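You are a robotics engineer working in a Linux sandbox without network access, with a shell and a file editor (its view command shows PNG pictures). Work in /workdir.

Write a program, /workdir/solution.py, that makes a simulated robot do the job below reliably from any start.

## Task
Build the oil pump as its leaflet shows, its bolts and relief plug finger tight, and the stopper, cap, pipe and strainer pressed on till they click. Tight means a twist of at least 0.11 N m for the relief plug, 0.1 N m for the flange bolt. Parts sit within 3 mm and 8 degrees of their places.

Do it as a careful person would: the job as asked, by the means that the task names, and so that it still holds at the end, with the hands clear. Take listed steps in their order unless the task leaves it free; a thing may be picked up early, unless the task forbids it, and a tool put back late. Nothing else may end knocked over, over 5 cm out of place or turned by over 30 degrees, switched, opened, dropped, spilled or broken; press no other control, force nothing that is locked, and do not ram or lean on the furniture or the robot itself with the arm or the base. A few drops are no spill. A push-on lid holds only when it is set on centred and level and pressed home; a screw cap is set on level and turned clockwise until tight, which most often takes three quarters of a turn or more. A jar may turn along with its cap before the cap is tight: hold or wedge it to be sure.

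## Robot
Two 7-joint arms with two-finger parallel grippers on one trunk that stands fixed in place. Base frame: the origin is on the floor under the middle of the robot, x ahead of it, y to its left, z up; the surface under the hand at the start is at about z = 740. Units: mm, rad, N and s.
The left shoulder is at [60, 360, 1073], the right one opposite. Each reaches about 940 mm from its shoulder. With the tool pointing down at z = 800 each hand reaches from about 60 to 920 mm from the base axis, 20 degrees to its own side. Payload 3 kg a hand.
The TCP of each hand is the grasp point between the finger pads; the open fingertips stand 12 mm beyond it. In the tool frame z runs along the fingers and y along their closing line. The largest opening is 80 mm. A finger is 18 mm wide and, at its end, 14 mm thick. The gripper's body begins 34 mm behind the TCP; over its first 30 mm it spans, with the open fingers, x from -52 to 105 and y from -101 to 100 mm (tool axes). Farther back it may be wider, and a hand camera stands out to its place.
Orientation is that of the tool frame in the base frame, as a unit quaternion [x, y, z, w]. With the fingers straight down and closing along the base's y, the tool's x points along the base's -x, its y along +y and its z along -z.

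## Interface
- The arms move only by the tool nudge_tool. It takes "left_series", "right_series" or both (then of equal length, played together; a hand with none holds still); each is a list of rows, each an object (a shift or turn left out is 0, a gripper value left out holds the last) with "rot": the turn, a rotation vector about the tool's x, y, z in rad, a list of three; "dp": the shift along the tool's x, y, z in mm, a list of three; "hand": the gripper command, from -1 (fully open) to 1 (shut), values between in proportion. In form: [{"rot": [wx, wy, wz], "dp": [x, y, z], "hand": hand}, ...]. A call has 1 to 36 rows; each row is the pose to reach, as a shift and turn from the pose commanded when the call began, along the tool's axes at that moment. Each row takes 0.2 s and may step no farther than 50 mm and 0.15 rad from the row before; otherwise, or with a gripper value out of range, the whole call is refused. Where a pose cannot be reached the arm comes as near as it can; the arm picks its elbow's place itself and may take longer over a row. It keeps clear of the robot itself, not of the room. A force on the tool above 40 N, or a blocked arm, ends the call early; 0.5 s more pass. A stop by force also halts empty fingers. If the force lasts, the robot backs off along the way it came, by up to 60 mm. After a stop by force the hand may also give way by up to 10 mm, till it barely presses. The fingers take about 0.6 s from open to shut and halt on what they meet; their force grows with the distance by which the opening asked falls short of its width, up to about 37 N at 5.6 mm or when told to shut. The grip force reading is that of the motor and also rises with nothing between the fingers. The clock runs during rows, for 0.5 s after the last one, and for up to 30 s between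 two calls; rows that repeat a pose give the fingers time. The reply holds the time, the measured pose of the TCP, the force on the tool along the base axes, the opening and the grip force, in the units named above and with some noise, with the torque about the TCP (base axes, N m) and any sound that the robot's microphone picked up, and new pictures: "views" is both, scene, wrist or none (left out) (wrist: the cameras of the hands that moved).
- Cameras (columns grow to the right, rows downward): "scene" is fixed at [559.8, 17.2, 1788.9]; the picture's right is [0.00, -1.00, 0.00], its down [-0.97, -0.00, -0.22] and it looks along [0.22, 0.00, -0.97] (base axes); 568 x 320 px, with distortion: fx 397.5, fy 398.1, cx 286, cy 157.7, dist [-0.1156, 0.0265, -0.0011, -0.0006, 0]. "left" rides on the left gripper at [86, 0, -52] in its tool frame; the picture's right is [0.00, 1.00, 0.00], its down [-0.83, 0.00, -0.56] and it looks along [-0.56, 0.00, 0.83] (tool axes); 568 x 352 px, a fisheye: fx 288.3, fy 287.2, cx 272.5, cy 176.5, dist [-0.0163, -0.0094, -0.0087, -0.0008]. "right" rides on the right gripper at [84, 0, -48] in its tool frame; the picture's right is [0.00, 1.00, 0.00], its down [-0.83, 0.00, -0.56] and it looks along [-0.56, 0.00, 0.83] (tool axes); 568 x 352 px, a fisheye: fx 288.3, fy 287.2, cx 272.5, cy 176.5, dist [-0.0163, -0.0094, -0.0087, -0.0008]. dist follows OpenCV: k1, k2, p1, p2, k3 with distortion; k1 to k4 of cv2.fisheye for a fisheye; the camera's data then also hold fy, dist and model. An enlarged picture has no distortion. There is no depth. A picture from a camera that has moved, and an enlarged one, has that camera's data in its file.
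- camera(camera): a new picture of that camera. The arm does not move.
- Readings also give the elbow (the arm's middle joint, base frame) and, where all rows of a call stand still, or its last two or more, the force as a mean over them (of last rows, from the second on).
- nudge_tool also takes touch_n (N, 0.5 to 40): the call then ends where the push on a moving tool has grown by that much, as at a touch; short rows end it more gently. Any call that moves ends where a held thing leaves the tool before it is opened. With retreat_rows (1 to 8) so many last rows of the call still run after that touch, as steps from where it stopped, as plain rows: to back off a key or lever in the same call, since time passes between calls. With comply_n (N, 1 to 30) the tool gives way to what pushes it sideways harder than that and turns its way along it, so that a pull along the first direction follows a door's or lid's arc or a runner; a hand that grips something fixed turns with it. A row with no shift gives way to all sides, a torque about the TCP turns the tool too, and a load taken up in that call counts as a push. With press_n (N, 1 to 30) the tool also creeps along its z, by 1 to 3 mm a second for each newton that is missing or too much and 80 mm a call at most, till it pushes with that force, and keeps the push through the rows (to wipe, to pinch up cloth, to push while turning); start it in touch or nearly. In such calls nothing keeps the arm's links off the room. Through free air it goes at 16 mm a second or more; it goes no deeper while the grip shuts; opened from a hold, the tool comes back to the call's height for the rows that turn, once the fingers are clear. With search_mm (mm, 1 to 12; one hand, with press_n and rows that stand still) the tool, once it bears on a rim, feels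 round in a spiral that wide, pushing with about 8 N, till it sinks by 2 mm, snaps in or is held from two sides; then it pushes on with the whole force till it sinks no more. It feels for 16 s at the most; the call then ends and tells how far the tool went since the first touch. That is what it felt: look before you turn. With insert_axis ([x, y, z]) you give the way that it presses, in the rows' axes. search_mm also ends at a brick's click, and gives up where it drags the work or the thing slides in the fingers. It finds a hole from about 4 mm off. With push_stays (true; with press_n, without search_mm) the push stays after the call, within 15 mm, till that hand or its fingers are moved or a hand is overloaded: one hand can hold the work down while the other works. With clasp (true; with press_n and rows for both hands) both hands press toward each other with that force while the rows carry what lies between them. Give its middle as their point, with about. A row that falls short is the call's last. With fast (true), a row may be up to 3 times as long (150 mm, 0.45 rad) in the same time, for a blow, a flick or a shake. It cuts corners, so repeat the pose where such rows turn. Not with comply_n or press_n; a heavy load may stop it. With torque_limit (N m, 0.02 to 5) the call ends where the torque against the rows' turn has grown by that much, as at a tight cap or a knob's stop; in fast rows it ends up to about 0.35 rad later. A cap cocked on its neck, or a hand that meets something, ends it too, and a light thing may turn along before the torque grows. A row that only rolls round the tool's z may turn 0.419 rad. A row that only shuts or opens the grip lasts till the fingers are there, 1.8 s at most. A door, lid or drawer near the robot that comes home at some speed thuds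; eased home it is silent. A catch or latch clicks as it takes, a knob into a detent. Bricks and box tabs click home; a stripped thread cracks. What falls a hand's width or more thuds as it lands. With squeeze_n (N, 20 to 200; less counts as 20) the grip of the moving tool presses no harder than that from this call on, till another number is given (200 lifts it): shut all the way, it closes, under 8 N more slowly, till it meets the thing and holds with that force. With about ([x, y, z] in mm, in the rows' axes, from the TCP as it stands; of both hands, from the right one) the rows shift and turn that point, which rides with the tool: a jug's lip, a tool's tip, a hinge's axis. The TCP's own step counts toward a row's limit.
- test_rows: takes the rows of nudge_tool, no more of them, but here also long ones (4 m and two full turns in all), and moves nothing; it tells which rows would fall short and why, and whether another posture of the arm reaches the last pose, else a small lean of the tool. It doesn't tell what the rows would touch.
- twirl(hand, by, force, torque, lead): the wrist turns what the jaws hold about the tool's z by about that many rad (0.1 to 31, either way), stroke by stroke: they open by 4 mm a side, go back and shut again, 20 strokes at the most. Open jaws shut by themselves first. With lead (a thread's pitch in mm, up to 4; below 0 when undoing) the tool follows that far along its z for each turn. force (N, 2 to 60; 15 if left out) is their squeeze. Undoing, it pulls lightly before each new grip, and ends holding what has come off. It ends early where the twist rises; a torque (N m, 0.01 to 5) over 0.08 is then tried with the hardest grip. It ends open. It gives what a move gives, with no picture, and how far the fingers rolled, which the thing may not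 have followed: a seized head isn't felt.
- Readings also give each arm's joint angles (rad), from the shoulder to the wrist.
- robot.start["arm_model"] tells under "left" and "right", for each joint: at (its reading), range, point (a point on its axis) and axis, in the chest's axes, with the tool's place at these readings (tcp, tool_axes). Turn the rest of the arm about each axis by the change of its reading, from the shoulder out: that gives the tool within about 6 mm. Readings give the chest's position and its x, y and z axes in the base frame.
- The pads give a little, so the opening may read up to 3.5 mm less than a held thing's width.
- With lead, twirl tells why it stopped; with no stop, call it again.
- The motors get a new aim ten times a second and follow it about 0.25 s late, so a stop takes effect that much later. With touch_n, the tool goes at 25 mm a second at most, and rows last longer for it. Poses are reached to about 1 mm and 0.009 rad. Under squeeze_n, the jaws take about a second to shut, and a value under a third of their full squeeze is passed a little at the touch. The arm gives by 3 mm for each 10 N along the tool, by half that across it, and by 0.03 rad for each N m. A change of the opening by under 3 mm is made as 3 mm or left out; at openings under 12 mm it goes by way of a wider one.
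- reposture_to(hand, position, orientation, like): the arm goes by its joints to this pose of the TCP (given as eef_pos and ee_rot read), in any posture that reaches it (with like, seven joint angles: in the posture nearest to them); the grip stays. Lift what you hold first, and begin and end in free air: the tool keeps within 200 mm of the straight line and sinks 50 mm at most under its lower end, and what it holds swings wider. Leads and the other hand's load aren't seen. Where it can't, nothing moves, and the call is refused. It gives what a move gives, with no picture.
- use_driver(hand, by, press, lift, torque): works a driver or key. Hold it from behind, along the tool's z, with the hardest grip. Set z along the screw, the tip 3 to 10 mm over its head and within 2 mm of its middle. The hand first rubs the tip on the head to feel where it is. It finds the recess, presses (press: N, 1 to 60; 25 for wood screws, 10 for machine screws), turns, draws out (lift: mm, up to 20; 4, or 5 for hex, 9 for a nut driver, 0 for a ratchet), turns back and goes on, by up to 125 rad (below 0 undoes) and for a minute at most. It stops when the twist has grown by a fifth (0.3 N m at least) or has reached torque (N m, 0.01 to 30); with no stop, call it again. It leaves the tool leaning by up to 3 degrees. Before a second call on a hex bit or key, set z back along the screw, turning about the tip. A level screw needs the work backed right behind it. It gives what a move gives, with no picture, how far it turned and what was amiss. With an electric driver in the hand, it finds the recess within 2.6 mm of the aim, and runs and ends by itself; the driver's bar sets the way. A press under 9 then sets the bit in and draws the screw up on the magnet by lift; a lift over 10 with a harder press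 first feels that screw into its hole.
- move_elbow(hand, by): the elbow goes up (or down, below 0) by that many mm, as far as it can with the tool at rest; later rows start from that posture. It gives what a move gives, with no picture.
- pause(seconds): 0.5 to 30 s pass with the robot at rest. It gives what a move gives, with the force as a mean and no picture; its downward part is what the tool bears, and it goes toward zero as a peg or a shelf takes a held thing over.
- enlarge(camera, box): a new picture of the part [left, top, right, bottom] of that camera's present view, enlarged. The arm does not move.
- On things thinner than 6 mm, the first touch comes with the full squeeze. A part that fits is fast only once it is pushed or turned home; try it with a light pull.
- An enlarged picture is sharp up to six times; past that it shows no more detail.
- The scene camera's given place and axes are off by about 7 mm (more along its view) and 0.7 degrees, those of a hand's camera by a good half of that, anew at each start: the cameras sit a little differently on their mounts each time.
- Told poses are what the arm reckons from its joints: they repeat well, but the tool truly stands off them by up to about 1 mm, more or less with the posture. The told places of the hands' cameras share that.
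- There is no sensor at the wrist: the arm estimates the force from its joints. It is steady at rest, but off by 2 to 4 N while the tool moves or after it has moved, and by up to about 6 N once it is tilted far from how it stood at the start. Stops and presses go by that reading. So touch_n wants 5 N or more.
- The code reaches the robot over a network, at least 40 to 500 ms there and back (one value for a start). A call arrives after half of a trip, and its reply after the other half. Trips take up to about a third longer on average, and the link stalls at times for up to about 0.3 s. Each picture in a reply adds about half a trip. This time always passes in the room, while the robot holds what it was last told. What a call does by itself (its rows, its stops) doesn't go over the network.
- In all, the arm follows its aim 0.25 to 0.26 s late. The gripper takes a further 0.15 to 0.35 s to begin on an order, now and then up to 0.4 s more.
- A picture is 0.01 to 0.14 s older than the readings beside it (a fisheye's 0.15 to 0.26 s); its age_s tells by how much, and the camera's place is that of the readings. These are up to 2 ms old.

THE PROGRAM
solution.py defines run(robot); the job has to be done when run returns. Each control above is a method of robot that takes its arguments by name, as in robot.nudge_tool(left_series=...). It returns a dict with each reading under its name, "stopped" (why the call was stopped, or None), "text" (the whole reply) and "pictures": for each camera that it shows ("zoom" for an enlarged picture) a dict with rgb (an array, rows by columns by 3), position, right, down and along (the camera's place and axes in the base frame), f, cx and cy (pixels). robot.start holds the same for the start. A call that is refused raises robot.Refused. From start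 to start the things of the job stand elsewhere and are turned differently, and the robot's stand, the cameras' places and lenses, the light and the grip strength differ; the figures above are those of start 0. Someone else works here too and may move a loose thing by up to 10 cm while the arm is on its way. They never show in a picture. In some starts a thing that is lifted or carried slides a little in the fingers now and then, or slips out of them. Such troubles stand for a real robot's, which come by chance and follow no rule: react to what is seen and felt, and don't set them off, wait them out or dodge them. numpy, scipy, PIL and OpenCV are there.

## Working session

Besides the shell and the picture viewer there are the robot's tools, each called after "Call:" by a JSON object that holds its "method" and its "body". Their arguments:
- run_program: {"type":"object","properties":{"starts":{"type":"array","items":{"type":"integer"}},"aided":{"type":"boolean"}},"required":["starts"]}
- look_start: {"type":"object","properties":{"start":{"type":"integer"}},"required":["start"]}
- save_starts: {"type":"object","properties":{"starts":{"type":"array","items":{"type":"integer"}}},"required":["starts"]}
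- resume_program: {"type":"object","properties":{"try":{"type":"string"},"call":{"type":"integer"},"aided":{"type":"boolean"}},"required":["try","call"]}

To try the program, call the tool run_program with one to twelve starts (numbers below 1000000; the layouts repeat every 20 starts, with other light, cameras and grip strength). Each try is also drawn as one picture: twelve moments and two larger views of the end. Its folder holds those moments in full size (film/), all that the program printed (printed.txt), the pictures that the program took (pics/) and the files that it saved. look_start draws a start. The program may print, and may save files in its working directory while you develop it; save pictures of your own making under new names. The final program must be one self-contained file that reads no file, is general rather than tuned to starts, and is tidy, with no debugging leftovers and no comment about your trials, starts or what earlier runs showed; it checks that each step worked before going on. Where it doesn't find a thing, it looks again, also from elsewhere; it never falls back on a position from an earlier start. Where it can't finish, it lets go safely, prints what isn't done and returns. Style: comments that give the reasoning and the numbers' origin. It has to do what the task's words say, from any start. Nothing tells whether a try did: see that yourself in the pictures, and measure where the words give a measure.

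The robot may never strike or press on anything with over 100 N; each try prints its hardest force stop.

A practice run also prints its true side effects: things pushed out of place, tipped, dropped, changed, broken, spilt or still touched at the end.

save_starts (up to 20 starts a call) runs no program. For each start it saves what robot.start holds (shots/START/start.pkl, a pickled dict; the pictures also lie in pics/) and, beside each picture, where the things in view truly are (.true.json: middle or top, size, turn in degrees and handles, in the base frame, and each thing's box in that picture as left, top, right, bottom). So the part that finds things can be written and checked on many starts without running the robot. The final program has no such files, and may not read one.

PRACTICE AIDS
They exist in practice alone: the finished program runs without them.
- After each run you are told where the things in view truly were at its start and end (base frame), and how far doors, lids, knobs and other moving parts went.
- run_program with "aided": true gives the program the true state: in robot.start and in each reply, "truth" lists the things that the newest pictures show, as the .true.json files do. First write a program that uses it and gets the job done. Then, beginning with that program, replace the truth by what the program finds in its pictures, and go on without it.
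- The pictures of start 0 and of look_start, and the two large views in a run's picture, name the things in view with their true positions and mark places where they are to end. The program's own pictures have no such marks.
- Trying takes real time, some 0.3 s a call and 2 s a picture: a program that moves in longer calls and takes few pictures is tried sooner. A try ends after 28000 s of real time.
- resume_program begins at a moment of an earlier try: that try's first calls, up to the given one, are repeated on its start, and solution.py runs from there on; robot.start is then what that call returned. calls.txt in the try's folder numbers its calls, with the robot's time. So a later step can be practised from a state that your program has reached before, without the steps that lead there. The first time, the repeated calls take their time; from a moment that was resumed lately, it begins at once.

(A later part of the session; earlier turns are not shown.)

```bash
cd /workdir && cat runs/018_start26/out.txt | cut -c1-260
```

```text
[20 50s] calib left [-1.82 -0.32  1.34] [-0.2   0.07  0.38] [779.15  49.67 800.44] -0.21 6 0.29
[42 100s] calib right [ 2.31  1.36 -3.  ] [-0.15 -0.03 -0.48] [779.85  49.81 801.29] -0.02 6 0.28
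[45 107s] state calib
[45 107s] short plan -73.97 -40.0 -40.21 5
[51 115s]   seen [-0.67 -0.56  0.  ] 0.79 [-1.01 -0.48  0.  ] 0.82 [-0.96 -0.44  0.27] -0.14 0.76 ('true-', [0.7, -0.4, 1.6], 0, -90.0)
[53 122s]   grip None [0.06 0.04 0.05] 11.6 26.8 [ 0.1  0.5 -0.3]
[54 126s]   lifted None 11.6 [ 2.6  1.9 -3.1] 
[56 128s]   in hand [0.28 0.02 0.  ] 0.29 0.55 11.6 ('true-', [1.4, -0.6, 0.5], 0, -90.0)
[56 128s]   level 906.23 827.2 852.23
[62 140s]   in hand [0.34 0.03 0.  ] 0.31 0.53 11.6 ('true-', [1.4, -0.6, 1.1], 0, -90.0)
[63 148s]   lowered None top 20.27 off [ 0.12 -0.38] [0.5 2.  1.7] 11.6 
[65 154s]   left None [ 2.1  2.1 -0.5]
[67 156s]   height short 19.85 yaw -0.69 0.83 [([780.0, 31.0, 796.0], [770.0, 822.0], 0, -91.0)]
[67 156s] state short
[67 157s] long plan -82.47 -10.0 -10.21 5
[74 166s]   seen [-0.72 -0.72  0.  ] 0.71 [-0.93 -0.78  0.  ] 0.58 [-1.32 -0.65  0.64] 0.07 0.63 ('true-', [0.7, -0.3, 1.6], 0, -90.0)
[76 172s]   grip None [ 0.32 -0.05 -0.02] 12.0 26.8 [-0.9  3.1  0.8]
[77 176s]   lifted None 12.0 [ 1.2  2.1 -2. ] 
[79 179s]   in hand [ 0.06 -0.38  0.  ] -0.22 0.73 12.0 ('true-', [1.2, -0.2, 1.3], 0, -90.0)
[79 179s]   level 893.16 862.6 887.16
[86 190s]   in hand [-0.69  0.4   0.  ] -0.28 0.73 12.0 ('true-', [1.2, 0.1, 0.5], 0, -90.0)
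[87 200s]   lowered None top 60.54 off [-0.24 -0.41] [2.  0.5 1.1] 12.0 
[89 206s]   left None [ 1.1  2.7 -0.5]
[91 209s]   height long 60.31 yaw -0.11 0.41 [([780.0, 67.0, 816.0], [770.0, 862.0], 0, -91.0)]
[91 209s] state long
[91 210s] dowel1 plan -56.04 -10.0 -40.0 10
[98 221s]   seen [ 0.26 -0.8   0.  ] 0.92 [ 0.47 -1.1   0.  ] 0.92 [ 0.08 -0.9   0.25] 0.0 0.95 ('true-', [-0.3, 0.8, 1.1], 0, -90.0)
[101 225s]   grip None [-0.08 -0.1   0.03] 6.8 26.7 [0.3 1.5 0.5]
[102 227s]   lifted None 6.8 [-0.6  2.1 -0.4] 
[104 230s]   in hand [ 2.21 -0.09  0.  ] 0.0 0.55 6.8 ('true-', [0.3, 0.7, 2.6], 0, -90.0)
[104 230s]   level 896.85 809.6 830.85
[110 246s]   in hand [1.42 0.49 0.  ] 0.0 0.52 6.8 ('true-', [0.5, 0.5, 2.9], 0, -120.0)
[111 252s]   lowered stopped in row 5 (~ the force on the tool chang top 18.45 off [ 0.96 -0.49] [ 1.9  1.2 -1. ] 6.8 
[112 261s]   press 12 14.75 [ 1.06 -0.59] [ 1.   1.3 10.2] 
[116 271s]   height dowel1 15.72 yaw 0.0 0.86 [([780.0, -1.0, 806.0], [796.0, 817.0], 0, -121.0)]
[118 276s]   push -40.0 6 stopped in row 5 (~ the force on the tool chang [0.39 0.42 4.13] [1.3 1.8 1. ] 0.0
[119 283s]   push 15 [ 1.29 -0.07  3.83] [-0.4  2.6 13.5] 
[120 291s]   push 30 [1.69 0.23 3.33] [-9.8  8.1 30.3] 
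[123 297s]   height dowel1 14.75 yaw 0.0 0.29 [([780.0, -2.0, 805.0], [794.0, 816.0], 5, -119.0)]
[123 297s] state dowel1
[123 299s] dowel2 plan -63.45 0.0 60.0 0
[130 309s]   seen [-0.03 -0.51  0.  ] 0.92 [ 0.49 -0.63  0.  ] 0.97 [-0.37 -0.58  0.68] 0.0 0.94 ('true-', [0.0, 0.5, 1.1], 0, -90.0)
[132 315s]   grip None [ 0.27 -0.32  0.08] 7.0 27.2 [ 1.9 -1.3  2.3]
[133 319s]   lifted None 7.0 [ 1.   0.3 -1.5] 
[135 322s]   in hand [ 0.15 -0.08  0.  ] 0.0 0.67 7.0 ('true-', [0.7, 0.4, 1.1], 0, -90.0)
[135 322s]   level 835.52 808.5 829.52
[140 335s]   in hand [0.48 0.16 0.  ] 0.0 0.67 7.0 ('true-', [0.5, 0.2, 1.3], 1, -30.0)
[141 343s]   lowered stopped in row 5 (~ the force on the tool chang top 19.77 off [ 0.13 -0.6 ] [0.7 1.5 0.7] 7.0 
[142 349s]   press 12 19.67 [ 0.33 -0.6 ] [-5.1  3.7 12.2] 
[146 360s]   height dowel2 19.68 yaw 0.0 0.28 [([781.0, 100.0, 811.0], [800.0, 821.0], 1, -30.0)]
[148 366s]   push 80.0 0 None [-0.04  0.03  7.96] [1.7 1.8 2.7] 0.0
[149 375s]   push 15 [ 1.06 -0.27  3.66] [-1.   2.2 13.9] 
[150 384s]   push 30 [ 1.16 -0.17  3.26] [-7.6  5.5 30. ] 
[153 392s]   height dowel2 13.89 yaw 0.0 0.2 [([780.0, 101.0, 805.0], [794.0, 815.0], 4, -31.0)]
[153 392s] state dowel2
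[153 393s] plunger plan -42.67 20.0 -30.0 14
[160 403s]   seen [-0.27 -0.38  0.  ] 0.95 [ 0.55 -0.33  0.  ] 0.95 [-0.68 -0.62  0.67] 0.0 0.96 ('true-', [0.3, 0.4, 1.6], 0, -90.0)
[162 409s]   grip None [0.38 0.12 0.47] 12.5 26.4 [-0.5  1.1  0.2]
[163 412s]   lifted None 12.5 [ 1.7  2.3 -1.7] 
[165 415s]   in hand [-0.46  0.02  0.  ] 0.0 0.77 12.5 ('true-', [1.6, 1.2, 0.9], 0, -90.0)
[165 415s]   level 901.23 812.2 853.23
[170 427s]   in hand [-0.83  0.6   0.  ] 0.0 0.75 12.5 ('true-', [0.9, 0.5, 0.4], 0, -140.0)
[171 431s]   lowered None top 29.17 off [ 0.25 -0.27] [0.6 1.8 0.9] 12.5 
[173 436s]   left None [ 1.1  1.7 -0.4]
[175 438s]   height plunger 26.54 yaw 0.0 0.19 [([780.0, -46.0, 781.0], [770.0, 792.0], 0, -138.0)]
[175 438s] state plunger
[175 439s] spring plan -44.47 -20.0 -30.0 14
[182 451s]   seen [-1.01 -0.55  0.  ] 0.8 [-1.9  -0.33  0.  ] 0.69 [-0.49 -0.75 -0.82] 0.0 0.77 ('true-', [1.0, 0.5, 1.1], 0, -90.0)
[184 457s]   grip None [0.41 0.35 0.14] 11.3 17.6 [1.5 3.6 0.8]
[185 460s]   lifted None 11.3 [ 0.5  0.9 -0.3] 
[187 463s]   in hand [0.97 0.11 0.  ] 0.0 0.45 11.3 ('true-', [1.4, 0.7, 2.4], 1, -90.0)
[187 463s]   level 901.9 812.4 853.9
[193 478s]   in hand [0.05 0.08 0.  ] 0.0 0.37 11.3 ('true-', [0.9, 0.1, 1.6], 1, -101.0)
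[194 482s]   lowered None top 28.9 off [ 0.38 -0.15] [ 1.9  0.2 -0.1] 11.3 
[196 487s]   left None [-0.1  0.2  0.2]
[198 489s]   height spring 27.32 yaw 0.0 0.19 [([780.0, -47.0, 803.0], [792.0, 815.0], 0, -87.0)]
[198 489s] state spring
[198 490s] plug plan -53.37 0.0 -30.0 14
[205 501s]   seen [-0.21 -0.52  0.  ] 0.89 [ 0.88 -1.04  0.  ] 0.77 [-0.61 -0.59  0.69] -0.1 0.79 ('true-', [0.2, 0.5, 1.6], 0, -90.0)
[207 507s]   grip None [-0.09  0.29  0.45] 18.2 26.4 [ 1.   0.  -0.8]
[208 510s]   lifted None 18.2 [2.8 0.7 0.3] 
[210 513s]   in hand [ 0.5  -0.01  0.  ] -0.59 0.77 18.2 ('true-', [0.5, 0.6, 0.3], 0, -90.0)
[210 513s]   level 897.71 808.5 849.71
[216 536s]   in hand [0.59 0.04 0.  ] -0.19 0.76 18.2 ('true-', [1.2, 0.6, 1.1], 0, -120.0)
[217 544s]   lowered stopped in row 3 (~ the force on the tool chang top 40.49 off [ 0.28 -0.42] [ 0.3  2.8 -0.1] 18.2 
[218 554s]    stroke None yaw -75.53 z 5.79 F [ 3.3 -3.7  1.2] T [-0.17  0.1   0.12] 0.03 18.2
[220 562s]   left None [-0.2  1.3 -0.5]
[222 565s]   height plug 40.5 yaw -17.12 0.74 [([780.0, -46.0, 832.0], [821.0, 842.0], 0, -166.0)]
[222 565s] state plug
[224 570s] gasket plan 0 90 90 12
[230 578s]   seen [-0.12 -0.41  0.  ] 0.88 [-0.07 -0.03  0.  ] 0.88 [-0.2  -0.5   0.31] -0.03 0.89 ('true-', [0.1, 0.4, 0.7], 0, -90.0)
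[232 589s]   grip None [-0.65 -0.01 -0.11] 37.2 16.3 [-1.8  0.2  2.2]
[233 594s]   lifted None 37.2 [-0.6  0.8 -1.1] 
[235 597s]   in hand [ 0.87 -0.58  0.  ] 0.04 0.81 37.2 ('true-', [0.8, 1.0, 0.5], 0, -90.0)
[235 597s]   level 881.81 795.3 875.81
[241 616s]   in hand [-0.17 -0.24  0.  ] -0.35 0.64 37.2 ('true-', [0.3, 0.2, 0.1], 0, -90.0)
[242 631s]   lowered stopped in row 20 ~ the force on the tool chang top 11.34 off [0.6  0.09] [-2.4  0.2 -0.1] 37.0 
[244 636s]   left None [ 0.2  1.1 -0.8]
[246 638s]   height gasket -0.35 yaw 0.04 0.21 [([780.0, 50.0, 810.0], [802.0, 818.0], 7, -90.0)]
[246 638s] state gasket
[246 638s] cover plan 0 0 0 15
[253 649s]   seen [ 0.12 -0.38  0.  ] 0.73 [ 0.91 -0.46  0.  ] 0.63 [-0.1  -0.37  0.33] -0.04 0.76 ('true-', [-0.1, 0.4, 0.7], 0, -90.0)
[255 662s]   grip None [ 0.2  -0.03 -0.24] 59.5 26.7 [-1.7 -0.2  0.9]
[256 668s]   lifted None 59.5 [ 0.1  0.8 -5.2] 
[258 672s]   in hand [0.09 0.14 0.  ] -0.48 0.45 59.5 ('true-', [0.1, 0.5, 0.7], 0, -90.0)
[258 672s]   level 899.97 804.9 893.97
[264 689s]   in hand [0.98 0.17 0.  ] -0.29 0.45 59.5 ('true-', [-0.0, 0.6, 0.2], 1, -90.0)
[265 713s]   lowered stopped in row 20 ~ the force on the tool chang top 40.53 off [ 0.35 -0.11] [-0.9  1.3 -2.5] 59.5 
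[266 744s]   lowered None top 27.63 off [-0.15 -0.11] [-2.9 -1.8  0.9] 59.5 
[268 772s]   left None [-0.4  0.4 -1.3]
[270 774s]   height cover 27.75 yaw 0.47 0.55 [([780.0, 50.0, 817.0], [804.0, 830.0], 0, -90.0)]
[270 774s] state cover
[272 781s] bolt1 plan -67.45 0.0 -20.0 0
[278 791s]   seen [-0.45 -0.66  0.  ] 0.96 [ 0.19 -0.63  0.  ] 0.92 [-0.95 -0.66  0.93] -0.34 0.94 ('true-', [0.5, 0.7, 1.6], 0, -90.0)
[280 810s]   grip None [ 0.45 -0.14 -0.77] 12.2 27.6 [1.7 3.1 1.4]
[281 822s]   lifted None 12.2 [2.7 2.4 0.3] 
[283 825s]   in hand [0.4  0.19 0.  ] 1.31 0.73 12.2 ('true-', [1.5, 0.7, 0.3], 1, -90.0)
[283 825s]   level 864.17 819.4 858.17
[288 836s]   in hand [-0.06  0.39  0.  ] 0.46 0.7 12.2 ('true-', [1.0, 1.1, 0.9], 1, -110.0)
[289 876s]   lowered stopped in row 9 (~ the force on the tool chang top 33.13 off [-0.37 -0.22] [0.7 3.9 2. ] 12.2 
[290 932s]    stroke None yaw -65.25 z 8.03 F [-2.4 -0.1 -0.4] T [-0.29  0.07  0.12] -0.15 12.2
[292 958s]   left None [ 0.6  1.8 -1.8]
[294 961s]   height bolt1 32.85 yaw -5.16 0.99 [([750.0, 98.0, 816.0], [798.0, 834.0], 0, -155.0)]
[294 961s] state bolt1
[294 961s] bolt2 plan -49.06 0.0 -20.0 18
[301 970s]   seen [-0.04 -0.59  0.  ] 0.91 [ 0.7  -0.84  0.  ] 0.8 [-0.49 -0.69  0.6 ] -0.05 0.88 ('true-', [0.0, 0.6, 1.6], 0, -90.0)
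[303 990s]   grip None [ 0.29  0.09 -0.54] 12.2 27.5 [ 0.7  2.7 -0.3]
[304 1000s]   lifted None 12.2 [ 0.5  2.1 -0.6] 
[306 1003s]   in hand [ 1.01 -0.52  0.  ] -2.04 0.7 12.2 ('true-', [0.8, 0.1, 0.9], 1, -90.0)
[306 1003s]   level 914.6 821.0 860.6
[312 1019s]   in hand [ 0.1  -0.31  0.  ] -1.48 0.69 12.2 ('true-', [0.2, -0.4, 0.8], 1, -110.0)
[313 1043s]   lowered stopped in row 9 (~ the force on the tool chang top 32.5 off [ 0.18 -0.47] [1.2 1.7 1.5] 12.2 
[314 1083s]    stroke None yaw -65.77 z 7.4 F [ 2.2 -0.1  0.4] T [-0.06  0.32  0.04] -0.08 12.2
[316 1099s]   left None [ 1.8  2.8 -0.9]
[318 1102s]   height bolt2 32.38 yaw -6.11 0.94 [([810.0, 2.0, 816.0], [798.0, 834.0], 0, -155.0)]
[318 1102s] state bolt2
[318 1103s] bolt3 plan -59.9 0.0 0.0 5
[325 1116s]   seen [-0.16 -0.51  0.  ] 0.9 [ 0.33 -0.65  0.  ] 0.87 [-0.5  -0.59  0.63] -0.06 0.92 ('true-', [0.2, 0.5, 1.6], 0, -90.0)
[327 1130s]   grip None [-0.2   0.39  0.39] 12.1 26.5 [1.5 1.9 2.6]
[328 1137s]   lifted None 12.1 [ 2.4  3.2 -1.5] 
[330 1140s]   in hand [ 0.64 -0.61  0.  ] -4.38 0.61 12.1 ('true-', [0.6, 0.1, 1.3], 2, -90.0)
[330 1140s]   level 866.07 820.0 860.07
[335 1151s]   in hand [ 1.67 -0.28  0.  ] -2.14 0.65 12.1 ('true-', [0.9, 0.5, 1.2], 2, -91.0)
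[336 1175s]   lowered stopped in row 10 ~ the force on the tool chang top 32.33 off [-0.05 -0.56] [1.6 2.3 2.5] 12.1 
[337 1211s]    stroke None yaw -45.34 z 7.23 F [ 5.2 -1.6  0.8] T [0.04 0.61 0.  ] -0.01 12.0
[339 1230s]   left None [ 1.1 -0.2 -1.3]
[341 1233s]   height bolt3 32.58 yaw 15.06 0.9 [([810.0, 98.0, 816.0], [798.0, 834.0], 0, -135.0)]
[341 1233s] state bolt3
[341 1235s] bolt4 plan -65.33 0.0 -20.0 0
[348 1247s]   seen [ 0.   -0.55  0.  ] 0.94 [ 0.76 -0.71  0.  ] 0.85 [-0.66 -0.64  1.2 ] -0.18 0.93 ('true-', [-0.0, 0.6, 1.6], 0, -90.0)
[351 1259s]   grip None [-0.24  0.44 -0.34] 12.2 26.8 [1.6 1.8 0.4]
[352 1265s]   lifted None 12.2 [ 0.8  2.8 -0.6] 
[354 1267s]   in hand [-0.88 -0.18  0.  ] -2.36 0.56 12.2 ('true-', [0.8, 0.1, 0.3], 1, -90.0)
[354 1267s]   level 870.6 819.7 858.6
[363 1281s]   in hand [-0.03 -0.43  0.  ] -2.35 0.59 12.2 ('true-', [0.1, 0.3, 0.7], 1, -111.0)
[364 1299s]   lowered stopped in row 10 ~ the force on the tool chang top 33.2 off [-0.15 -0.06] [0.4 1.  1.3] 12.2 
[365 1331s]    stroke None yaw -65.41 z 8.0 F [1.6 2.5 0.1] T [-0.21  0.3   0.01] 0.12 12.2
[367 1340s]   left None [ 0.9  2.  -1.3]
[369 1344s]   height bolt4 32.69 yaw -4.23 0.94 [([750.0, 2.0, 816.0], [798.0, 834.0], 0, -155.0)]
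[369 1344s] state bolt4
[369 1345s] stopper plan -62.56 0.0 -20.0 14
[376 1358s]   seen [ 0.11 -0.89  0.  ] 0.97 [ 0.83 -0.7   0.  ] 0.98 [-0.26 -0.83  0.58] 0.0 0.98 ('true-', [-0.1, 0.9, 1.1], 0, -90.0)
[378 1364s]   grip None [0.26 0.03 0.05] 16.9 27.1 [2.7 2.2 0.7]
[379 1370s]   lifted None 16.9 [ 2.3  3.5 -3.6] 
[381 1373s]   in hand [-0.17 -0.04  0.  ] 0.0 0.7 16.9 ('true-', [0.6, 0.9, 0.5], 0, -90.0)
[381 1373s]   level 869.32 806.6 845.32
[387 1386s]   in hand [0.4  0.14 0.  ] 0.0 0.38 16.9 ('true-', [0.5, 0.9, 1.1], 1, -110.0)
[388 1411s]   lowered stopped in row 5 (~ the force on the tool chang top 32.29 off [ 0.22 -0.15] [1.  3.2 2.3] 16.9 
[389 1440s]   press 12 31.98 [ 0.22 -0.25] [-2.6  3.7 11.7] 
[393 1471s]   height stopper 32.65 yaw 0.0 0.4 [([818.0, 50.0, 824.0], [815.0, 834.0], 0, -110.0)]
[395 1487s]   push -20.0 9 stopped in row 5 (~ the force on the tool chang [0.01 0.53 4.21] [0.2 1.  0.9] 0.0
[396 1521s]   push 15 [0.31 0.23 3.71] [-6.1  4.2 13.8] 
[397 1551s]   push 30 [0.01 0.13 2.91] [-14.1   7.2  29.5] heard: snap
[398 1575s]   push hard stopped in row 4 (~ the force on the tool passe [1.31 0.23 3.91] [1.2 1.8 1.7] stops so far: 1, the hardest at 44 N
stopped in row 4 (left hand): the force on the tool passed its limit at 44 N (the readings are from after the stop); the commanded pose is now the measured one
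[401 1588s]   height stopper 31.55 yaw 0.0 0.54 [([819.0, 50.0, 823.0], [814.0, 833.0], 0, -110.0)]
[401 1588s] state stopper
[403 1593s] collar plan -45.89 0.0 20.0 14
[409 1604s]   seen [ 0.1  -0.36  0.  ] 0.92 [ 1.26 -0.29  0.  ] 0.88 [-0.38 -0.36  0.85] 0.0 0.94 ('true-', [-0.1, 0.4, 0.7], 0, -90.0)
[412 1622s]   grip None [ 0.38 -0.14 -0.16] 21.2 26.7 [-0.7  1.7 -0.1]
[413 1632s]   lifted None 21.2 [-0.9  0.1 -2.4] stops so far: 1, the hardest at 44 N
[415 1635s]   in hand [1.55 0.49 0.  ] 0.0 0.85 21.2 ('true-', [0.3, 0.1, 0.2], 1, -90.0)
[415 1635s]   level 886.95 793.0 880.95
[420 1646s]   in hand [0.25 0.36 0.  ] 0.0 0.89 21.2 ('true-', [0.1, 0.2, -0.5], 0, -70.0)
[421 1659s]   lowered None top 38.55 off [0.29 0.06] [-0.7  0.8  2.5] 21.2 stops so far: 1, the hardest at 44 N
[423 1697s]   left None [-0.7  1.6 -2.2]
[425 1699s]   height collar 38.44 yaw 0.0 0.69 [([780.0, 68.0, 835.0], [830.0, 840.0], 0, -71.0)]
[425 1699s] state collar
[425 1699s] sprocket plan -65.19 40.0 39.98 18
[432 1708s]   seen [0.16 0.09 0.  ] 0.71 [1.3  0.67 0.  ] 0.71 [-0.24 -0.32  0.8 ] -0.16 0.78 ('true-', [-0.2, -0.1, 0.2], 0, -90.0)
[434 1725s]   grip None [0.44 0.52 0.11] 43.0 27.1 [-1.7 -0.8  1.5]
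[435 1732s]   lifted None 43.0 [-1.   0.8 -1.9] stops so far: 1, the hardest at 44 N
[437 1735s]   in hand [-0.73  0.1   0.  ] -0.05 0.82 43.0 ('true-', [0.6, 0.2, 0.0], 0, -90.0)
[437 1735s]   level 887.59 792.8 881.59
[442 1746s]   in hand [-0.78  0.11  0.  ] -0.01 0.87 43.0 ('true-', [0.2, -0.1, -0.2], 0, -90.0)
[443 1765s]   lowered None top 49.51 off [-0.18 -0.15] [-0.9  0.8  2.4] 42.8 stops so far: 1, the hardest at 44 N
[445 1778s]   left None [-2.1  0.9 -2.5]
[447 1781s]   height sprocket 49.28 yaw 0.31 0.68 [([780.0, 68.0, 845.0], [840.0, 851.0], 0, -90.0)]
[447 1781s] state sprocket
[447 1781s] cap plan -45.61 10.0 30.0 18
[453 1790s]   seen [ 0.26 -0.13  0.  ] 0.97 [1.29 0.11 0.  ] 0.99 [-0.18 -0.17  0.74] 0.0 0.98 None
[455 1794s]   grip None [ 0.08  0.47 -0.72] 19.1 27.4 [-1.  -0.4  0.6]
[456 1797s]   lifted None 19.1 [-2.  -0.7 -3.8] stops so far: 1, the hardest at 44 N
[458 1800s]   in hand [1.41 0.02 0.  ] 0.0 0.82 19.1 None
[458 1800s]   level 887.76 793.6 881.76
[464 1815s]   in hand [0.52 0.32 0.  ] 0.0 0.8 19.1 None
[465 1825s]   lowered None top 64.74 off [0.4  0.01] [-1.9  1.5  4. ] 19.1 stops so far: 1, the hardest at 44 N
[466 1843s]   press 12 64.54 [0.7  0.01] [-3.6 -0.1 11.7] stops so far: 1, the hardest at 44 N
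[470 1867s]   height cap 65.25 yaw 0.0 0.96 []
[472 1878s]   push 30.0 15 stopped in row 5 (~ the force on the tool chang [ 0.04 -0.26  4.12] [-1.2  0.3  0.9] 0.0
[473 1900s]   push 15 [0.44 0.05 2.82] [-4.3 -3.7 12.9] heard: snap
stops so far: 1, the hardest at 44 N
[474 1925s]   push 30 [0.54 0.05 2.62] [-9.5 -7.1 29.2] stops so far: 1, the hardest at 44 N
[475 1949s]   push hard stopped in row 5 (~ the force on the tool passe [1.84 0.05 3.02] [-3.5 -0.6  2.2] stops so far: 2, the hardest at 44 N
stopped in row 5 (right hand): the force on the tool passed its limit at 42 N (the readings are from after the stop); the commanded pose is now the measured one
[478 1962s]   height cap 64.26 yaw 0.0 0.99 []
[478 1962s] state cap
[479 1966s] pipe plan -85.1 0.0 -20.0 0
[485 1975s]   seen [ 0.28 -0.82  0.  ] 0.66 [ 0.58 -0.88  0.  ] 0.46 [-1.32 -0.95  1.83] 0.0 0.63 None
[487 1994s]   grip None [0.02 0.22 0.16] 16.0 27.0 [1.1 2.3 1. ]
[488 2004s]   lifted None 16.0 [-0.4  3.  -0.2] stops so far: 2, the hardest at 44 N
[490 2008s]   in hand [ 1.52 -0.29  0.  ] 0.0 0.67 16.0 None
[490 2008s]   level 917.6 841.8 881.6
[495 2041s]   in hand [1.41 0.33 0.  ] 0.0 0.61 16.0 None
[496 2077s]   lowered None top 77.8 off [-0.26 -0.41] [0.9 1.7 6.6] 16.0 stops so far: 2, the hardest at 44 N
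[497 2101s]   press 12 77.7 [ 0.14 -0.51] [-0.4  2.2 11.2] stops so far: 2, the hardest at 44 N
[501 2129s]   height pipe 79.27 yaw 0.0 0.56 []
[503 2138s]   push -20.0 0 stopped in row 5 (~ the force on the tool chang [-0.05 -0.11  2.26] [0.6 1.8 1.1] 0.0
[504 2164s]   push 15 [ 1.25 -0.7   2.26] [-0.9  2.6 14.2] stops so far: 2, the hardest at 44 N
[505 2195s]   push 30 [ 1.05 -0.51  1.16] [-8.7  6.1 29.2] heard: snap
stops so far: 2, the hardest at 44 N
[506 2222s]   push hard stopped in row 4 (~ the force on the tool passe [ 2.25 -0.6   1.26] [-0.5  2.2  2.3] stops so far: 3, the hardest at 44 N
stopped in row 4 (left hand): the force on the tool passed its limit at 42 N (the readings are from after the stop); the commanded pose is now the measured one
[509 2235s]   height pipe 78.23 yaw 0.0 0.62 []
[509 2235s] state pipe
[510 2237s] strainer plan -79.96 10.0 30.0 5
[516 2245s]   seen [ 0.98 -0.1   0.  ] 0.67 [2.36 0.29 0.  ] 0.87 [ 1.5  -0.03 -1.34] 0.0 0.64 None
[518 2266s]   grip None [-0.4  -0.57  0.12] 43.1 27.0 [0.6 0.4 0.7]
[519 2273s]   lifted None 43.1 [-0.6  0.6 -4.1] stops so far: 3, the hardest at 44 N
[521 2275s]   in hand [ 0.42 -0.    0.  ] 0.0 0.59 43.1 None
[521 2275s]   level 912.14 799.7 906.14
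[526 2287s]   in hand [-0.11 -0.51  0.  ] 0.0 0.49 43.1 None
[527 2298s]   lowered stopped in row 5 (~ the force on the tool chang top 97.96 off [ 0.18 -0.27] [-0.6 -0.8  1.1] 43.1 
[528 2321s]   press 12 97.96 [ 0.28 -0.17] [-4.9 -3.5 11.2] stops so far: 3, the hardest at 44 N
[532 2346s]   height strainer 94.27 yaw 0.0 0.1 []
[534 2349s]   push 30.0 3 None [-0.6  -0.2   1.73] [-2.2  0.4 -1. ] 0.0
[535 2361s]   push 15 [ -0.6   -0.   -12.27] [-4.2 -1.5  9.4] stops so far: 3, the hardest at 44 N
[536 2389s]   push 30 [ -0.5    0.1  -12.47] [-12.6  -6.8  28.7] stops so far: 3, the hardest at 44 N
[537 2419s]   push hard stopped in row 5 (~ the force on the tool passe [  0.5    0.5  -12.07] [-0.5  0.8  1.3] stops so far: 4, the hardest at 44 N
stopped in row 5 (right hand): the force on the tool passed its limit at 43 N (the readings are from after the stop); the commanded pose is now the measured one
[540 2433s]   height strainer 95.47 yaw 0.0 0.1 []
[540 2433s] state strainer
```

View /workdir/start0/pics/000_scene.png

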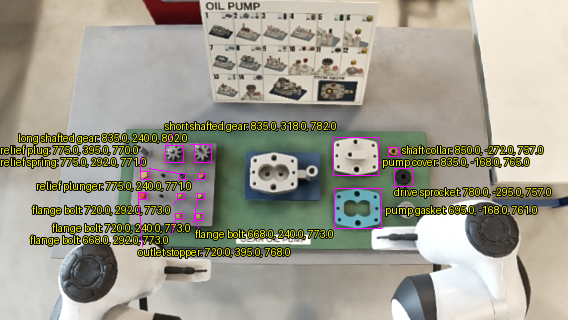

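```bash
cd /workdir && for r in runs/018_start*; do echo "## $r"; grep -E "plan|lowered|press|push|height" $r/out.txt | awk '/dowel1 plan/,/plunger plan/' | sed -e 's/stopped in row [0-9]* *(*~ the force on the tool chang/TOUCH/' -e 's/^\[[0-9]* [0-9]*s\]//' | grep -v plan | cut -c1-130; done
```

```text
## runs/018_start26
   lowered TOUCH top 18.45 off [ 0.96 -0.49] [ 1.9  1.2 -1. ] 6.8 
   press 12 14.75 [ 1.06 -0.59] [ 1.   1.3 10.2] 
   height dowel1 15.72 yaw 0.0 0.86 [([780.0, -1.0, 806.0], [796.0, 817.0], 0, -121.0)]
   push -40.0 6 TOUCH [0.39 0.42 4.13] [1.3 1.8 1. ] 0.0
   push 15 [ 1.29 -0.07  3.83] [-0.4  2.6 13.5] 
   push 30 [1.69 0.23 3.33] [-9.8  8.1 30.3] 
   height dowel1 14.75 yaw 0.0 0.29 [([780.0, -2.0, 805.0], [794.0, 816.0], 5, -119.0)]
   lowered TOUCH top 19.77 off [ 0.13 -0.6 ] [0.7 1.5 0.7] 7.0 
   press 12 19.67 [ 0.33 -0.6 ] [-5.1  3.7 12.2] 
   height dowel2 19.68 yaw 0.0 0.28 [([781.0, 100.0, 811.0], [800.0, 821.0], 1, -30.0)]
   push 80.0 0 None [-0.04  0.03  7.96] [1.7 1.8 2.7] 0.0
   push 15 [ 1.06 -0.27  3.66] [-1.   2.2 13.9] 
   push 30 [ 1.16 -0.17  3.26] [-7.6  5.5 30. ] 
   height dowel2 13.89 yaw 0.0 0.2 [([780.0, 101.0, 805.0], [794.0, 815.0], 4, -31.0)]
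## runs/018_start27
   lowered TOUCH top 16.9 off [ 0.37 -0.23] [-0.5 -1.6 -0.9] 6.5 
   press 12 15.3 [ 0.57 -0.13] [-4.2 -0.3 11.1] 
   height dowel1 15.77 yaw 0.0 0.92 [([780.0, -1.0, 806.0], [796.0, 817.0], 0, -120.0)]
   push -40.0 6 TOUCH [0.7  0.26 4.47] [0.3 0.5 1.1] 0.0
   push 15 [ 1.6  -0.54  3.77] [-1.6  2.1 13.9] 
   push 30 [ 1.7  -0.44  3.27] [-8.   5.9 28.2] 
   height dowel1 14.49 yaw 0.0 0.35 [([780.0, -2.0, 805.0], [794.0, 816.0], 4, -119.0)]
   lowered TOUCH top 19.11 off [0.4  0.39] [ 1.7 -1.6  0.3] 6.8 
   press 12 19.01 [0.3  0.39] [-2.3  0.5 11.3] 
   height dowel2 19.39 yaw 0.0 0.98 [([780.0, 100.0, 811.0], [800.0, 821.0], 0, -30.0)]
   push 80.0 0 None [ 0.34 -0.04  6.7 ] [ 1.8 -0.9  3.7] 0.0
   push 15 [ 1.44 -0.73  3.6 ] [-2.4  1.6 12.4] 
   push 30 [ 1.84 -0.23  3.3 ] [-8.1  5.1 29.3] 
   height dowel2 9.01 yaw 0.0 0.25 [([780.0, 101.0, 805.0], [794.0, 816.0], 4, -30.0)]
## runs/018_start28
   lowered TOUCH top 17.32 off [ 0.78 -0.38] [ 0.2 -0.4 -3.1] 6.5 
   press 12 16.22 [ 0.68 -0.68] [-2.8  0.4 10.3] 
   height dowel1 17.44 yaw 0.0 0.72 [([781.0, -2.0, 808.0], [797.0, 819.0], 5, -125.0)]
   push -40.0 6 None [0.17 0.31 5.26] [-1.6  0.5  3.3] 0.0
   push 15 [ 0.77 -0.08  4.96] [-5.4  3.5 14.6] 
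   push 30 [1.47 0.32 4.66] [-13.7   8.6  30.3] 
   height dowel1 17.41 yaw 0.0 0.58 [([781.0, -2.0, 807.0], [796.0, 818.0], 7, -126.0)]
   lowered TOUCH top 20.67 off [ 0.28 -0.56] [-0.2  2.6  1.5] 6.6 
   press 12 20.67 [ 0.38 -0.66] [-5.1  2.5 11.3] 
   height dowel2 19.76 yaw 0.0 0.53 [([780.0, 101.0, 811.0], [800.0, 821.0], 1, -30.0)]
   push 80.0 0 None [0.29 0.32 7.7 ] [-1.1  0.6  5.2] 0.0
   push 15 [ 1.49 -0.18  4.8 ] [-0.8  2.7 13.2] 
   push 30 [2.19 0.52 4.2 ] [-8.4  6.7 29.5] 
   height dowel2 15.73 yaw 0.0 0.24 [([779.0, 101.0, 806.0], [795.0, 817.0], 6, -31.0)]
## runs/018_start29
   lowered TOUCH top 19.85 off [-0.29  0.11] [-1.2 -0.6  0.3] 6.5 
   press 12 16.85 [ 0.11 -0.09] [-4.8 -0.6  7.4] 
   height dowel1 17.01 yaw 0.0 0.84 [([780.0, -1.0, 808.0], [797.0, 818.0], 1, -121.0)]
   push -40.0 6 TOUCH [ 0.78 -0.06  5.31] [-0.2 -1.1  0.8] 0.0
   push 15 [ 1.88 -0.46  4.71] [-4.1  0.5 14.5] 
   push 30 [ 1.98 -0.26  4.41] [-10.4   5.5  29.7] 
   height dowel1 15.7 yaw 0.0 0.25 [([780.0, -2.0, 806.0], [795.0, 817.0], 5, -120.0)]
   lowered TOUCH top 17.13 off [0.09 0.13] [ 0.8 -2.3 -3.6] 6.8 
   press 12 16.24 [ 0.79 -0.27] [-8.   0.   9.7] 
   height dowel2 16.36 yaw 0.0 0.22 [([780.0, 101.0, 807.0], [797.0, 818.0], 1, -30.0)]
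   push 80.0 0 TOUCH [ 0.51 -0.25  4.75] [-0.3 -0.8  1.4] 0.0
   push 15 [ 1.61 -0.55  3.85] [-4.5  1.4 15.1] 
   push 30 [ 2.11 -0.25  3.35] [-8.9  3.9 28.8] 
   height dowel2 14.65 yaw 0.0 0.39 [([780.0, 101.0, 805.0], [794.0, 816.0], 5, -32.0)]
## runs/018_start30
   lowered TOUCH top 20.06 off [ 0.48 -0.5 ] [ 0.4 -0.8 -1.6] 6.5 
   press 12 20.06 [ 0.98 -0.6 ] [-4.9  2.1 12.1] 
   height dowel1 20.42 yaw 0.0 0.53 [([780.0, -1.0, 811.0], [800.0, 821.0], 3, -121.0)]
   push -40.0 6 None [ 0.53 -0.18  8.02] [-1.   1.3  2.9] 0.0
   push 15 [ 1.03 -0.29  5.22] [-3.3  3.8 13.3] 
   push 30 [ 1.33 -0.19  4.82] [-12.7   8.   29.4] 
   height dowel1 14.22 yaw 0.0 0.35 [([781.0, -1.0, 807.0], [796.0, 818.0], 8, -121.0)]
   lowered TOUCH top 17.89 off [ 0.16 -0.09] [ 1.6 -0.5 -2.4] 7.0 
   press 12 17.69 [ 0.36 -0.19] [-4.2  1.7 12.1] 
   height dowel2 18.04 yaw 0.0 0.36 [([780.0, 101.0, 809.0], [798.0, 819.0], 1, -31.0)]
   push 80.0 0 TOUCH [ 0.76 -0.28  6.76] [ 0.1 -0.7  0.7] 0.0
   push 15 [ 1.86 -0.68  5.56] [-2.8  1.1 13.7] 
   push 30 [ 2.46 -0.08  5.16] [-7.4  4.4 29.9] 
   height dowel2 15.67 yaw 0.0 0.22 [([780.0, 101.0, 806.0], [795.0, 817.0], 5, -30.0)]
## runs/018_start31
   lowered TOUCH top 15.42 off [ 0.74 -0.34] [-0.3 -0.7  1.9] 6.6 
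   press 12 14.83 [ 0.44 -0.64] [-2.   0.4 11.3] 
   height dowel1 14.17 yaw 0.0 0.93 [([780.0, -1.0, 805.0], [795.0, 816.0], 1, -125.0)]
   push -40.0 6 TOUCH [ 0.36 -0.65  3.07] [1.1 2.2 1.3] 0.0
   push 15 [ 1.16 -0.85  1.77] [-2.   3.1 13.3] 
   push 30 [ 1.06 -1.25  0.37] [-10.7   7.5  27.8] 
   height dowel1 11.9 yaw 0.0 0.77 [([780.0, -1.0, 803.0], [792.0, 813.0], 3, -124.0)]
   lowered TOUCH top 19.56 off [ 0.27 -0.06] [ 1.5  0.3 -0.7] 6.6 
   press 12 19.46 [0.47 0.04] [-5.3  3.  12.5] stops so far: 1, the hardest at 61 N
   height dowel2 19.44 yaw 0.0 0.3 [([780.0, 100.0, 811.0], [800.0, 821.0], 1, -30.0)]
   push 80.0 0 None [0.13 0.36 7.3 ] [1.4 1.1 3.4] 0.0
   push 15 [ 1.12 -0.64  4.2 ] [-2.6  3.3 14. ] stops so far: 1, the hardest at 61 N
   push 30 [1.83 0.76 3.3 ] [-7.9  6.4 29.3] stops so far: 1, the hardest at 61 N
   height dowel2 14.31 yaw 0.0 0.13 [([780.0, 101.0, 805.0], [794.0, 816.0], 5, -30.0)]
## runs/018_start32
   lowered TOUCH top 20.03 off [0.26 0.  ] [1.5 0.5 1. ] 6.6 
   press 12 19.93 [ 0.36 -0.2 ] [-3.5  2.9 11.7] 
   height dowel1 20.6 yaw 0.0 0.43 [([781.0, -1.0, 811.0], [800.0, 821.0], 1, -121.0)]
   push -40.0 6 TOUCH [ 0.51 -0.27  8.13] [-0.3  0.1  0.7] 0.0
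   push 15 [ 1.41 -0.57  4.33] [-0.7  1.  12.6] 
   push 30 [ 2.   -0.07  3.63] [-9.3  7.7 29.5] 
   height dowel1 16.17 yaw 0.0 0.29 [([781.0, -1.0, 807.0], [796.0, 818.0], 6, -121.0)]
   lowered TOUCH top 20.3 off [-0.29 -0.33] [0.3 0.7 0.6] 6.6 
   press 12 20.2 [-0.19 -0.33] [-5.8  2.9 12.1] 
   height dowel2 20.25 yaw 0.0 0.76 [([781.0, 100.0, 811.0], [800.0, 821.0], 0, -30.0)]
   push 80.0 0 TOUCH [0.38 1.03 7.67] [-0.1  1.1  1.9] 0.0
   push 15 [ 1.28 -0.36  4.47] [-0.7  1.  11.9] 
   push 30 [2.18 0.74 3.77] [-7.8  6.2 30.1] 
   height dowel2 9.51 yaw 0.0 0.08 [([780.0, 101.0, 806.0], [795.0, 817.0], 6, -30.0)]
## runs/018_start33
   lowered TOUCH top 16.21 off [ 0.42 -0.19] [0.3 0.3 0.3] 6.5 
   press 12 14.51 [ 0.42 -0.39] [-2.3  3.   9.5] 
   height dowel1 15.55 yaw 0.0 0.96 [([780.0, -2.0, 807.0], [796.0, 817.0], 1, -121.0)]
   push -40.0 6 None [-0.03 -0.22  3.29] [-2.1  0.2  2.4] 0.0
   push 15 [ 0.87 -0.42  2.69] [-3.4  1.6 13.9] 
   push 30 [1.37 0.28 1.99] [-11.8   6.6  29.4] 
   height dowel1 14.72 yaw 0.0 0.3 [([780.0, -2.0, 805.0], [794.0, 816.0], 4, -120.0)]
   lowered TOUCH top 17.67 off [0.48 0.04] [0.6 0.1 0.8] 6.5 
   press 12 17.67 [0.38 0.14] [-2.9  0.7 12.1] 
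   height dowel2 17.47 yaw 0.0 0.48 [([780.0, 101.0, 809.0], [798.0, 819.0], 0, -30.0)]
   push 80.0 0 None [ 0.55 -0.21  4.92] [ 0.4 -1.4  1.9] 0.0
   push 15 [ 1.05 -0.51  2.62] [-2.2 -0.9 12.2] 
   push 30 [ 1.85 -0.51  2.02] [-6.5  2.4 28.5] 
   height dowel2 14.56 yaw 0.0 0.22 [([780.0, 101.0, 805.0], [794.0, 816.0], 5, -30.0)]
## runs/018_start34
   lowered TOUCH top 16.37 off [ 0.52 -0.53] [ 1.4 -1.1 -4.4] 6.5 
   press 12 15.77 [ 1.72 -1.13] [-2.7  1.8 11.3] 
   height dowel1 16.63 yaw 0.0 0.71 [([781.0, -2.0, 807.0], [796.0, 818.0], 6, -125.0)]
   push -40.0 6 TOUCH [-0.1   0.32  4.68] [2.1 1.6 1.2] 0.0
   push 15 [0.9  0.12 4.18] [-3.4  4.6 14.3] 
   push 30 [1.2  0.32 3.78] [-8.7  7.4 29.2] 
   height dowel1 16.41 yaw 0.0 0.62 [([781.0, -2.0, 806.0], [796.0, 817.0], 6, -126.0)]
## runs/018_start36
   lowered TOUCH top 19.92 off [ 0.63 -0.19] [-0.6 -0.3  0. ] 6.4 
   press 12 19.92 [ 0.73 -0.39] [-5.7  1.  11.8] 
   height dowel1 20.48 yaw 0.0 0.57 [([781.0, -1.0, 811.0], [800.0, 821.0], 1, -126.0)]
   push -40.0 6 TOUCH [0.61 0.11 8.52] [ 0.2 -0.5  0.7] 0.0
   push 15 [ 1.91 -0.79  5.72] [-0.7 -0.3 11.9] 
   push 30 [ 2.01 -0.79  4.72] [-10.3   6.3  30.3] 
   height dowel1 16.41 yaw 0.0 0.78 [([781.0, -2.0, 806.0], [795.0, 817.0], 5, -126.0)]
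   lowered TOUCH top 17.84 off [ 0.35 -0.41] [-0.6 -0.5 -0.1] 6.7 
   press 12 17.74 [ 0.35 -0.41] [-5.9  0.1 12.4] 
   height dowel2 17.46 yaw 0.0 0.53 [([780.0, 101.0, 808.0], [798.0, 819.0], 1, -30.0)]
   push 80.0 0 None [ 0.12 -0.58  6.16] [0.1 0.2 3.9] 0.0
   push 15 [ 1.02 -0.48  4.16] [-0.2 -0.3 12.6] 
   push 30 [ 1.42 -0.58  3.76] [-9.1  3.3 29.6] 
   height dowel2 14.9 yaw 0.0 0.15 [([780.0, 101.0, 806.0], [795.0, 816.0], 5, -30.0)]
```

```bash
cd /workdir && ls runs/018_start26; cat runs/018_start26/printed.txt | head; for f in runs/018_start26/*.txt; do echo $f; wc -l $f; done; ls runs/018_start26/film
```

```text
calls.txt
film
film.png
out.txt
pics
printed.txt
solution.py
state_bolt1.pkl
state_bolt2.pkl
state_bolt3.pkl
state_bolt4.pkl
state_calib.pkl
state_cap.pkl
state_collar.pkl
state_cover.pkl
state_dowel1.pkl
state_dowel2.pkl
state_gasket.pkl
state_long.pkl
state_pipe.pkl
state_plug.pkl
state_plunger.pkl
state_short.pkl
state_spring.pkl
state_sprocket.pkl
state_stopper.pkl
state_strainer.pkl
texts.txt
runs/018_start26/calls.txt
542 runs/018_start26/calls.txt
runs/018_start26/out.txt
252 runs/018_start26/out.txt
runs/018_start26/printed.txt
0 runs/018_start26/printed.txt
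runs/018_start26/texts.txt
9573 runs/018_start26/texts.txt
00_0s.png
01_32s.png
02_69s.png
03_93s.png
04_132s.png
05_184s.png
06_255s.png
07_352s.png
08_484s.png
09_566s.png
10_666s.png
11_752s.png
```

```bash
cd /workdir && for n in stopper cap pipe strainer; do echo "#### $n"; for r in runs/018_start*; do echo -n "${r: -2}: "; awk "/$n plan/,/state $n/" $r/out.txt | grep -E "lowered|press|push|height|DROPPED |FAILED" | grep -v "^stop" | sed -e 's/stopped in row [0-9]* *(*~ the force on the tool chang/T/' -e 's/stopped in row [0-9]* *(*~ the force on the tool passe/LIM/' -e 's/^\[[0-9]* [0-9]*s\] *//' -e 's/stops so far.*//' -e 's/heard: //' | python3 -c "
import sys,re
o=[]
for l in sys.stdin:
    n=re.findall(r'-?\d+\.?\d*',l); s='!' if 'snap' in l else ''
    if l.startswith('lowered'): o.append('low%s %s'%('T' if ' T ' in l else '',n[0]))
    elif l.startswith('press'): o.append('p12 %s%s'%(n[1],s))
    elif l.startswith('push 15 ') or l.startswith('push 30 '): o.append('%s:%s%s'%(n[0],n[3],s))
    elif l.startswith('push hard'): o.append('hard:%s%s'%(n[2],s))
    elif l.startswith('push'): o.append('t:%s%s'%(n[4],s))
    elif l.startswith('height'): o.append('h%s(%s)'%(n[0],n[2]))
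    else: o.append(l[:12])
print(' '.join(o))"; done; done
```

```text
#### stopper
26: lowT 32.29 p12 31.98 h32.65(0.4) t:4.21 15:3.71 30:2.91! hard:3.91 h31.55(0.54)
27: lowT 36.75 p12 30.55 h31.58(0.42) t:3.45 15:3.05 30:2.75 hard:3.75 h31.77(0.34)
28: lowT 32.32 p12 32.02 h33.13(0.48) t:4.45 15:3.95 30:2.75! hard:3.35 h32.16(0.5)
29: lowT 40.26 p12 39.86 h34.72(0.14) t:13.49 15:12.39 30:11.39 hard:13.09 h39.3(0.22)
30: lowT 32.54 p12 32.44 h33.19(0.89) t:5. 15:4.5 30:3.1! hard:4.1 h32.39(0.85)
31: lowT 32.44 p12 32.13 h33.2(0.47) t:4.85 15:4.25 30:3.05! hard:3.65 h32.37(0.65)
32: lowT 35.54 p12 35.54 h33.16(0.15) t:4.02 15:3.62 30:2.42! hard:3.12 h32.62(0.2)
33: lowT 35.78 p12 35.67 h32.11(0.42) t:3.17 15:2.97 30:1.77! hard:2.67 h31.47(0.58)
34: low 34.58 p12 33.78! h31.31(0.4) t:3.17 15:2.87 30:2.67 hard:3.37 h31.86(0.54)
36: lowT 32.69 p12 32.39 h32.93(0.34) t:5.01 15:3.51! 30:3.21 hard:3.51 h32.29(0.26)
#### cap
26: low 64.74 p12 64.54 h65.25(0.96) t:4.12 15:2.82! 30:2.62 hard:3.02 h64.26(0.99)
27: lowT 71.95 p12 64.86 h65.26(0.54) t:4.31 15:3.21 30:2.51! hard:3.11 h64.19(0.41)
28: low 64.68 p12 64.58 h65.03(0.93) t:3.8 15:2.8 30:1.8! hard:2.7 h63.92(0.83)
29: lowT 72.86 p12 72.06 h71.57(0.3) t:10.65 15:9.95 30:9.65 hard:10.45 h70.74(0.18)
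30: low 63.13 p12 63.13 h63.3(0.94) t:2.42 15:2.22 30:1.82 hard:2.52 h64.35(0.17)
31: low 65.03 p12 64.83 h65.25(0.83) t:3.72 15:2.42! 30:2.32 hard:2.82 h64.23(0.57)
32: low 65.28 p12 65.18 h65.32(0.87) t:3.91 15:2.51! 30:2.31 hard:2.81 h64.3(0.94)
33: lowT 65.47 p12 65.27 h65.19(0.98) t:4.64 15:3.34 30:2.64! hard:3.54 h64.17(0.98)
34: low 65.0 p12 64.9 h65.37(0.86) t:4.25 15:3.05 30:2.25! hard:3.35 h64.26(0.7)
36: low 64.98 p12 64.88 h64.97(0.97) t:4.24 15:2.54 30:2.24! hard:2.84 h64.31(0.85)
#### pipe
26: low 77.8 p12 77.7 h79.27(0.56) t:2.26 15:2.26 30:1.16! hard:1.26 h78.23(0.62)
27: low 78.66 p12 78.56 h78.98(0.49) t:2.3 15:1.9 30:1.3! hard:1.2 h78.25(0.68)
28: low 77.7 p12 77.6 h79.02(0.52) t:2.3 15:2. 30:1.! hard:1.3 h77.93(0.67)
29: lowT 88.82 p12 87.42 h84.51(0.18) t:11.35 15:10.55 30:9.05! hard:9.15 h82.33(0.24)
30: low 77.6 p12 77.5 h78.97(0.42) t:2.56 15:2.56 30:1.26! hard:1.86 h78.31(0.71)
31: low 77.7 p12 77.6 h78.74(0.31) t:2.7 15:2.2 30:1.3! hard:1.5 h77.91(0.6)
32: low 79.02 p12 79.12 h79.56(0.53) t:1.67 15:1.67 30:0.47! hard:0.47 h78.68(0.7)
33: low 78.55 p12 78.35 h78.98(0.5) t:1.12 15:0.82 30:-0.48! hard:0.02 h78.19(0.7)
34: lowT 79.1 p12 78.7 h79.18(0.58) t:2.12 15:1.82 30:0.82! hard:0.82 h78.07(0.48)
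36: low 77.7 p12 77.6 h79.3(0.6) t:2.46 15:2.26 30:1.26! hard:1.26 h78.17(0.71)
#### strainer
26: lowT 97.96 p12 97.96 h94.27(0.1) t:1.73 15:-12.27 30:-12.47 hard:-12.07 h95.47(0.1)
27: lowT 92.27 p12 91.57 h91.42(0.42) t:3.12 15:2.72 30:1.82! hard:1.92 h90.51(0.5)
28: low 91.9 p12 90.4 h90.89(0.59) t:2.8 15:2.5 30:1.7! hard:1.8 h90.34(0.51)
29: lowT 104.67 p12 104.47 h88.88(0.09) t:-4.14 15:-5.24 30:-5.74 hard:-5.24 h91.4(0.1)
30: low 91.7 p12 90.6 h91.97(0.47) t:2.93 15:2.73 30:1.53! hard:1.63 h90.7(0.52)
31: low 91.85 p12 91.05 h92.03(0.47) t:2.53 15:2.23 30:1.33! hard:1.63 h90.78(0.5)
32: low 90.87 p12 88.87 h91.51(0.48) t:2.81 15:2.71 30:1.61! hard:1.71 h90.57(0.5)
33: lowT 96.8 p12 91.0 h91.27(0.31) t:3.65 15:3.35 30:2.05! hard:2.25 h91.14(0.51)
34: low 91.9 p12 90.1 h91.38(0.48) t:3.45 15:3.05 30:1.85! hard:2.25 h91.07(0.51)
36: low 91.8 p12 90.5 h95.73(0.36) t:3.05 15:2.95 30:1.75! hard:1.85 h91.13(0.49)
```

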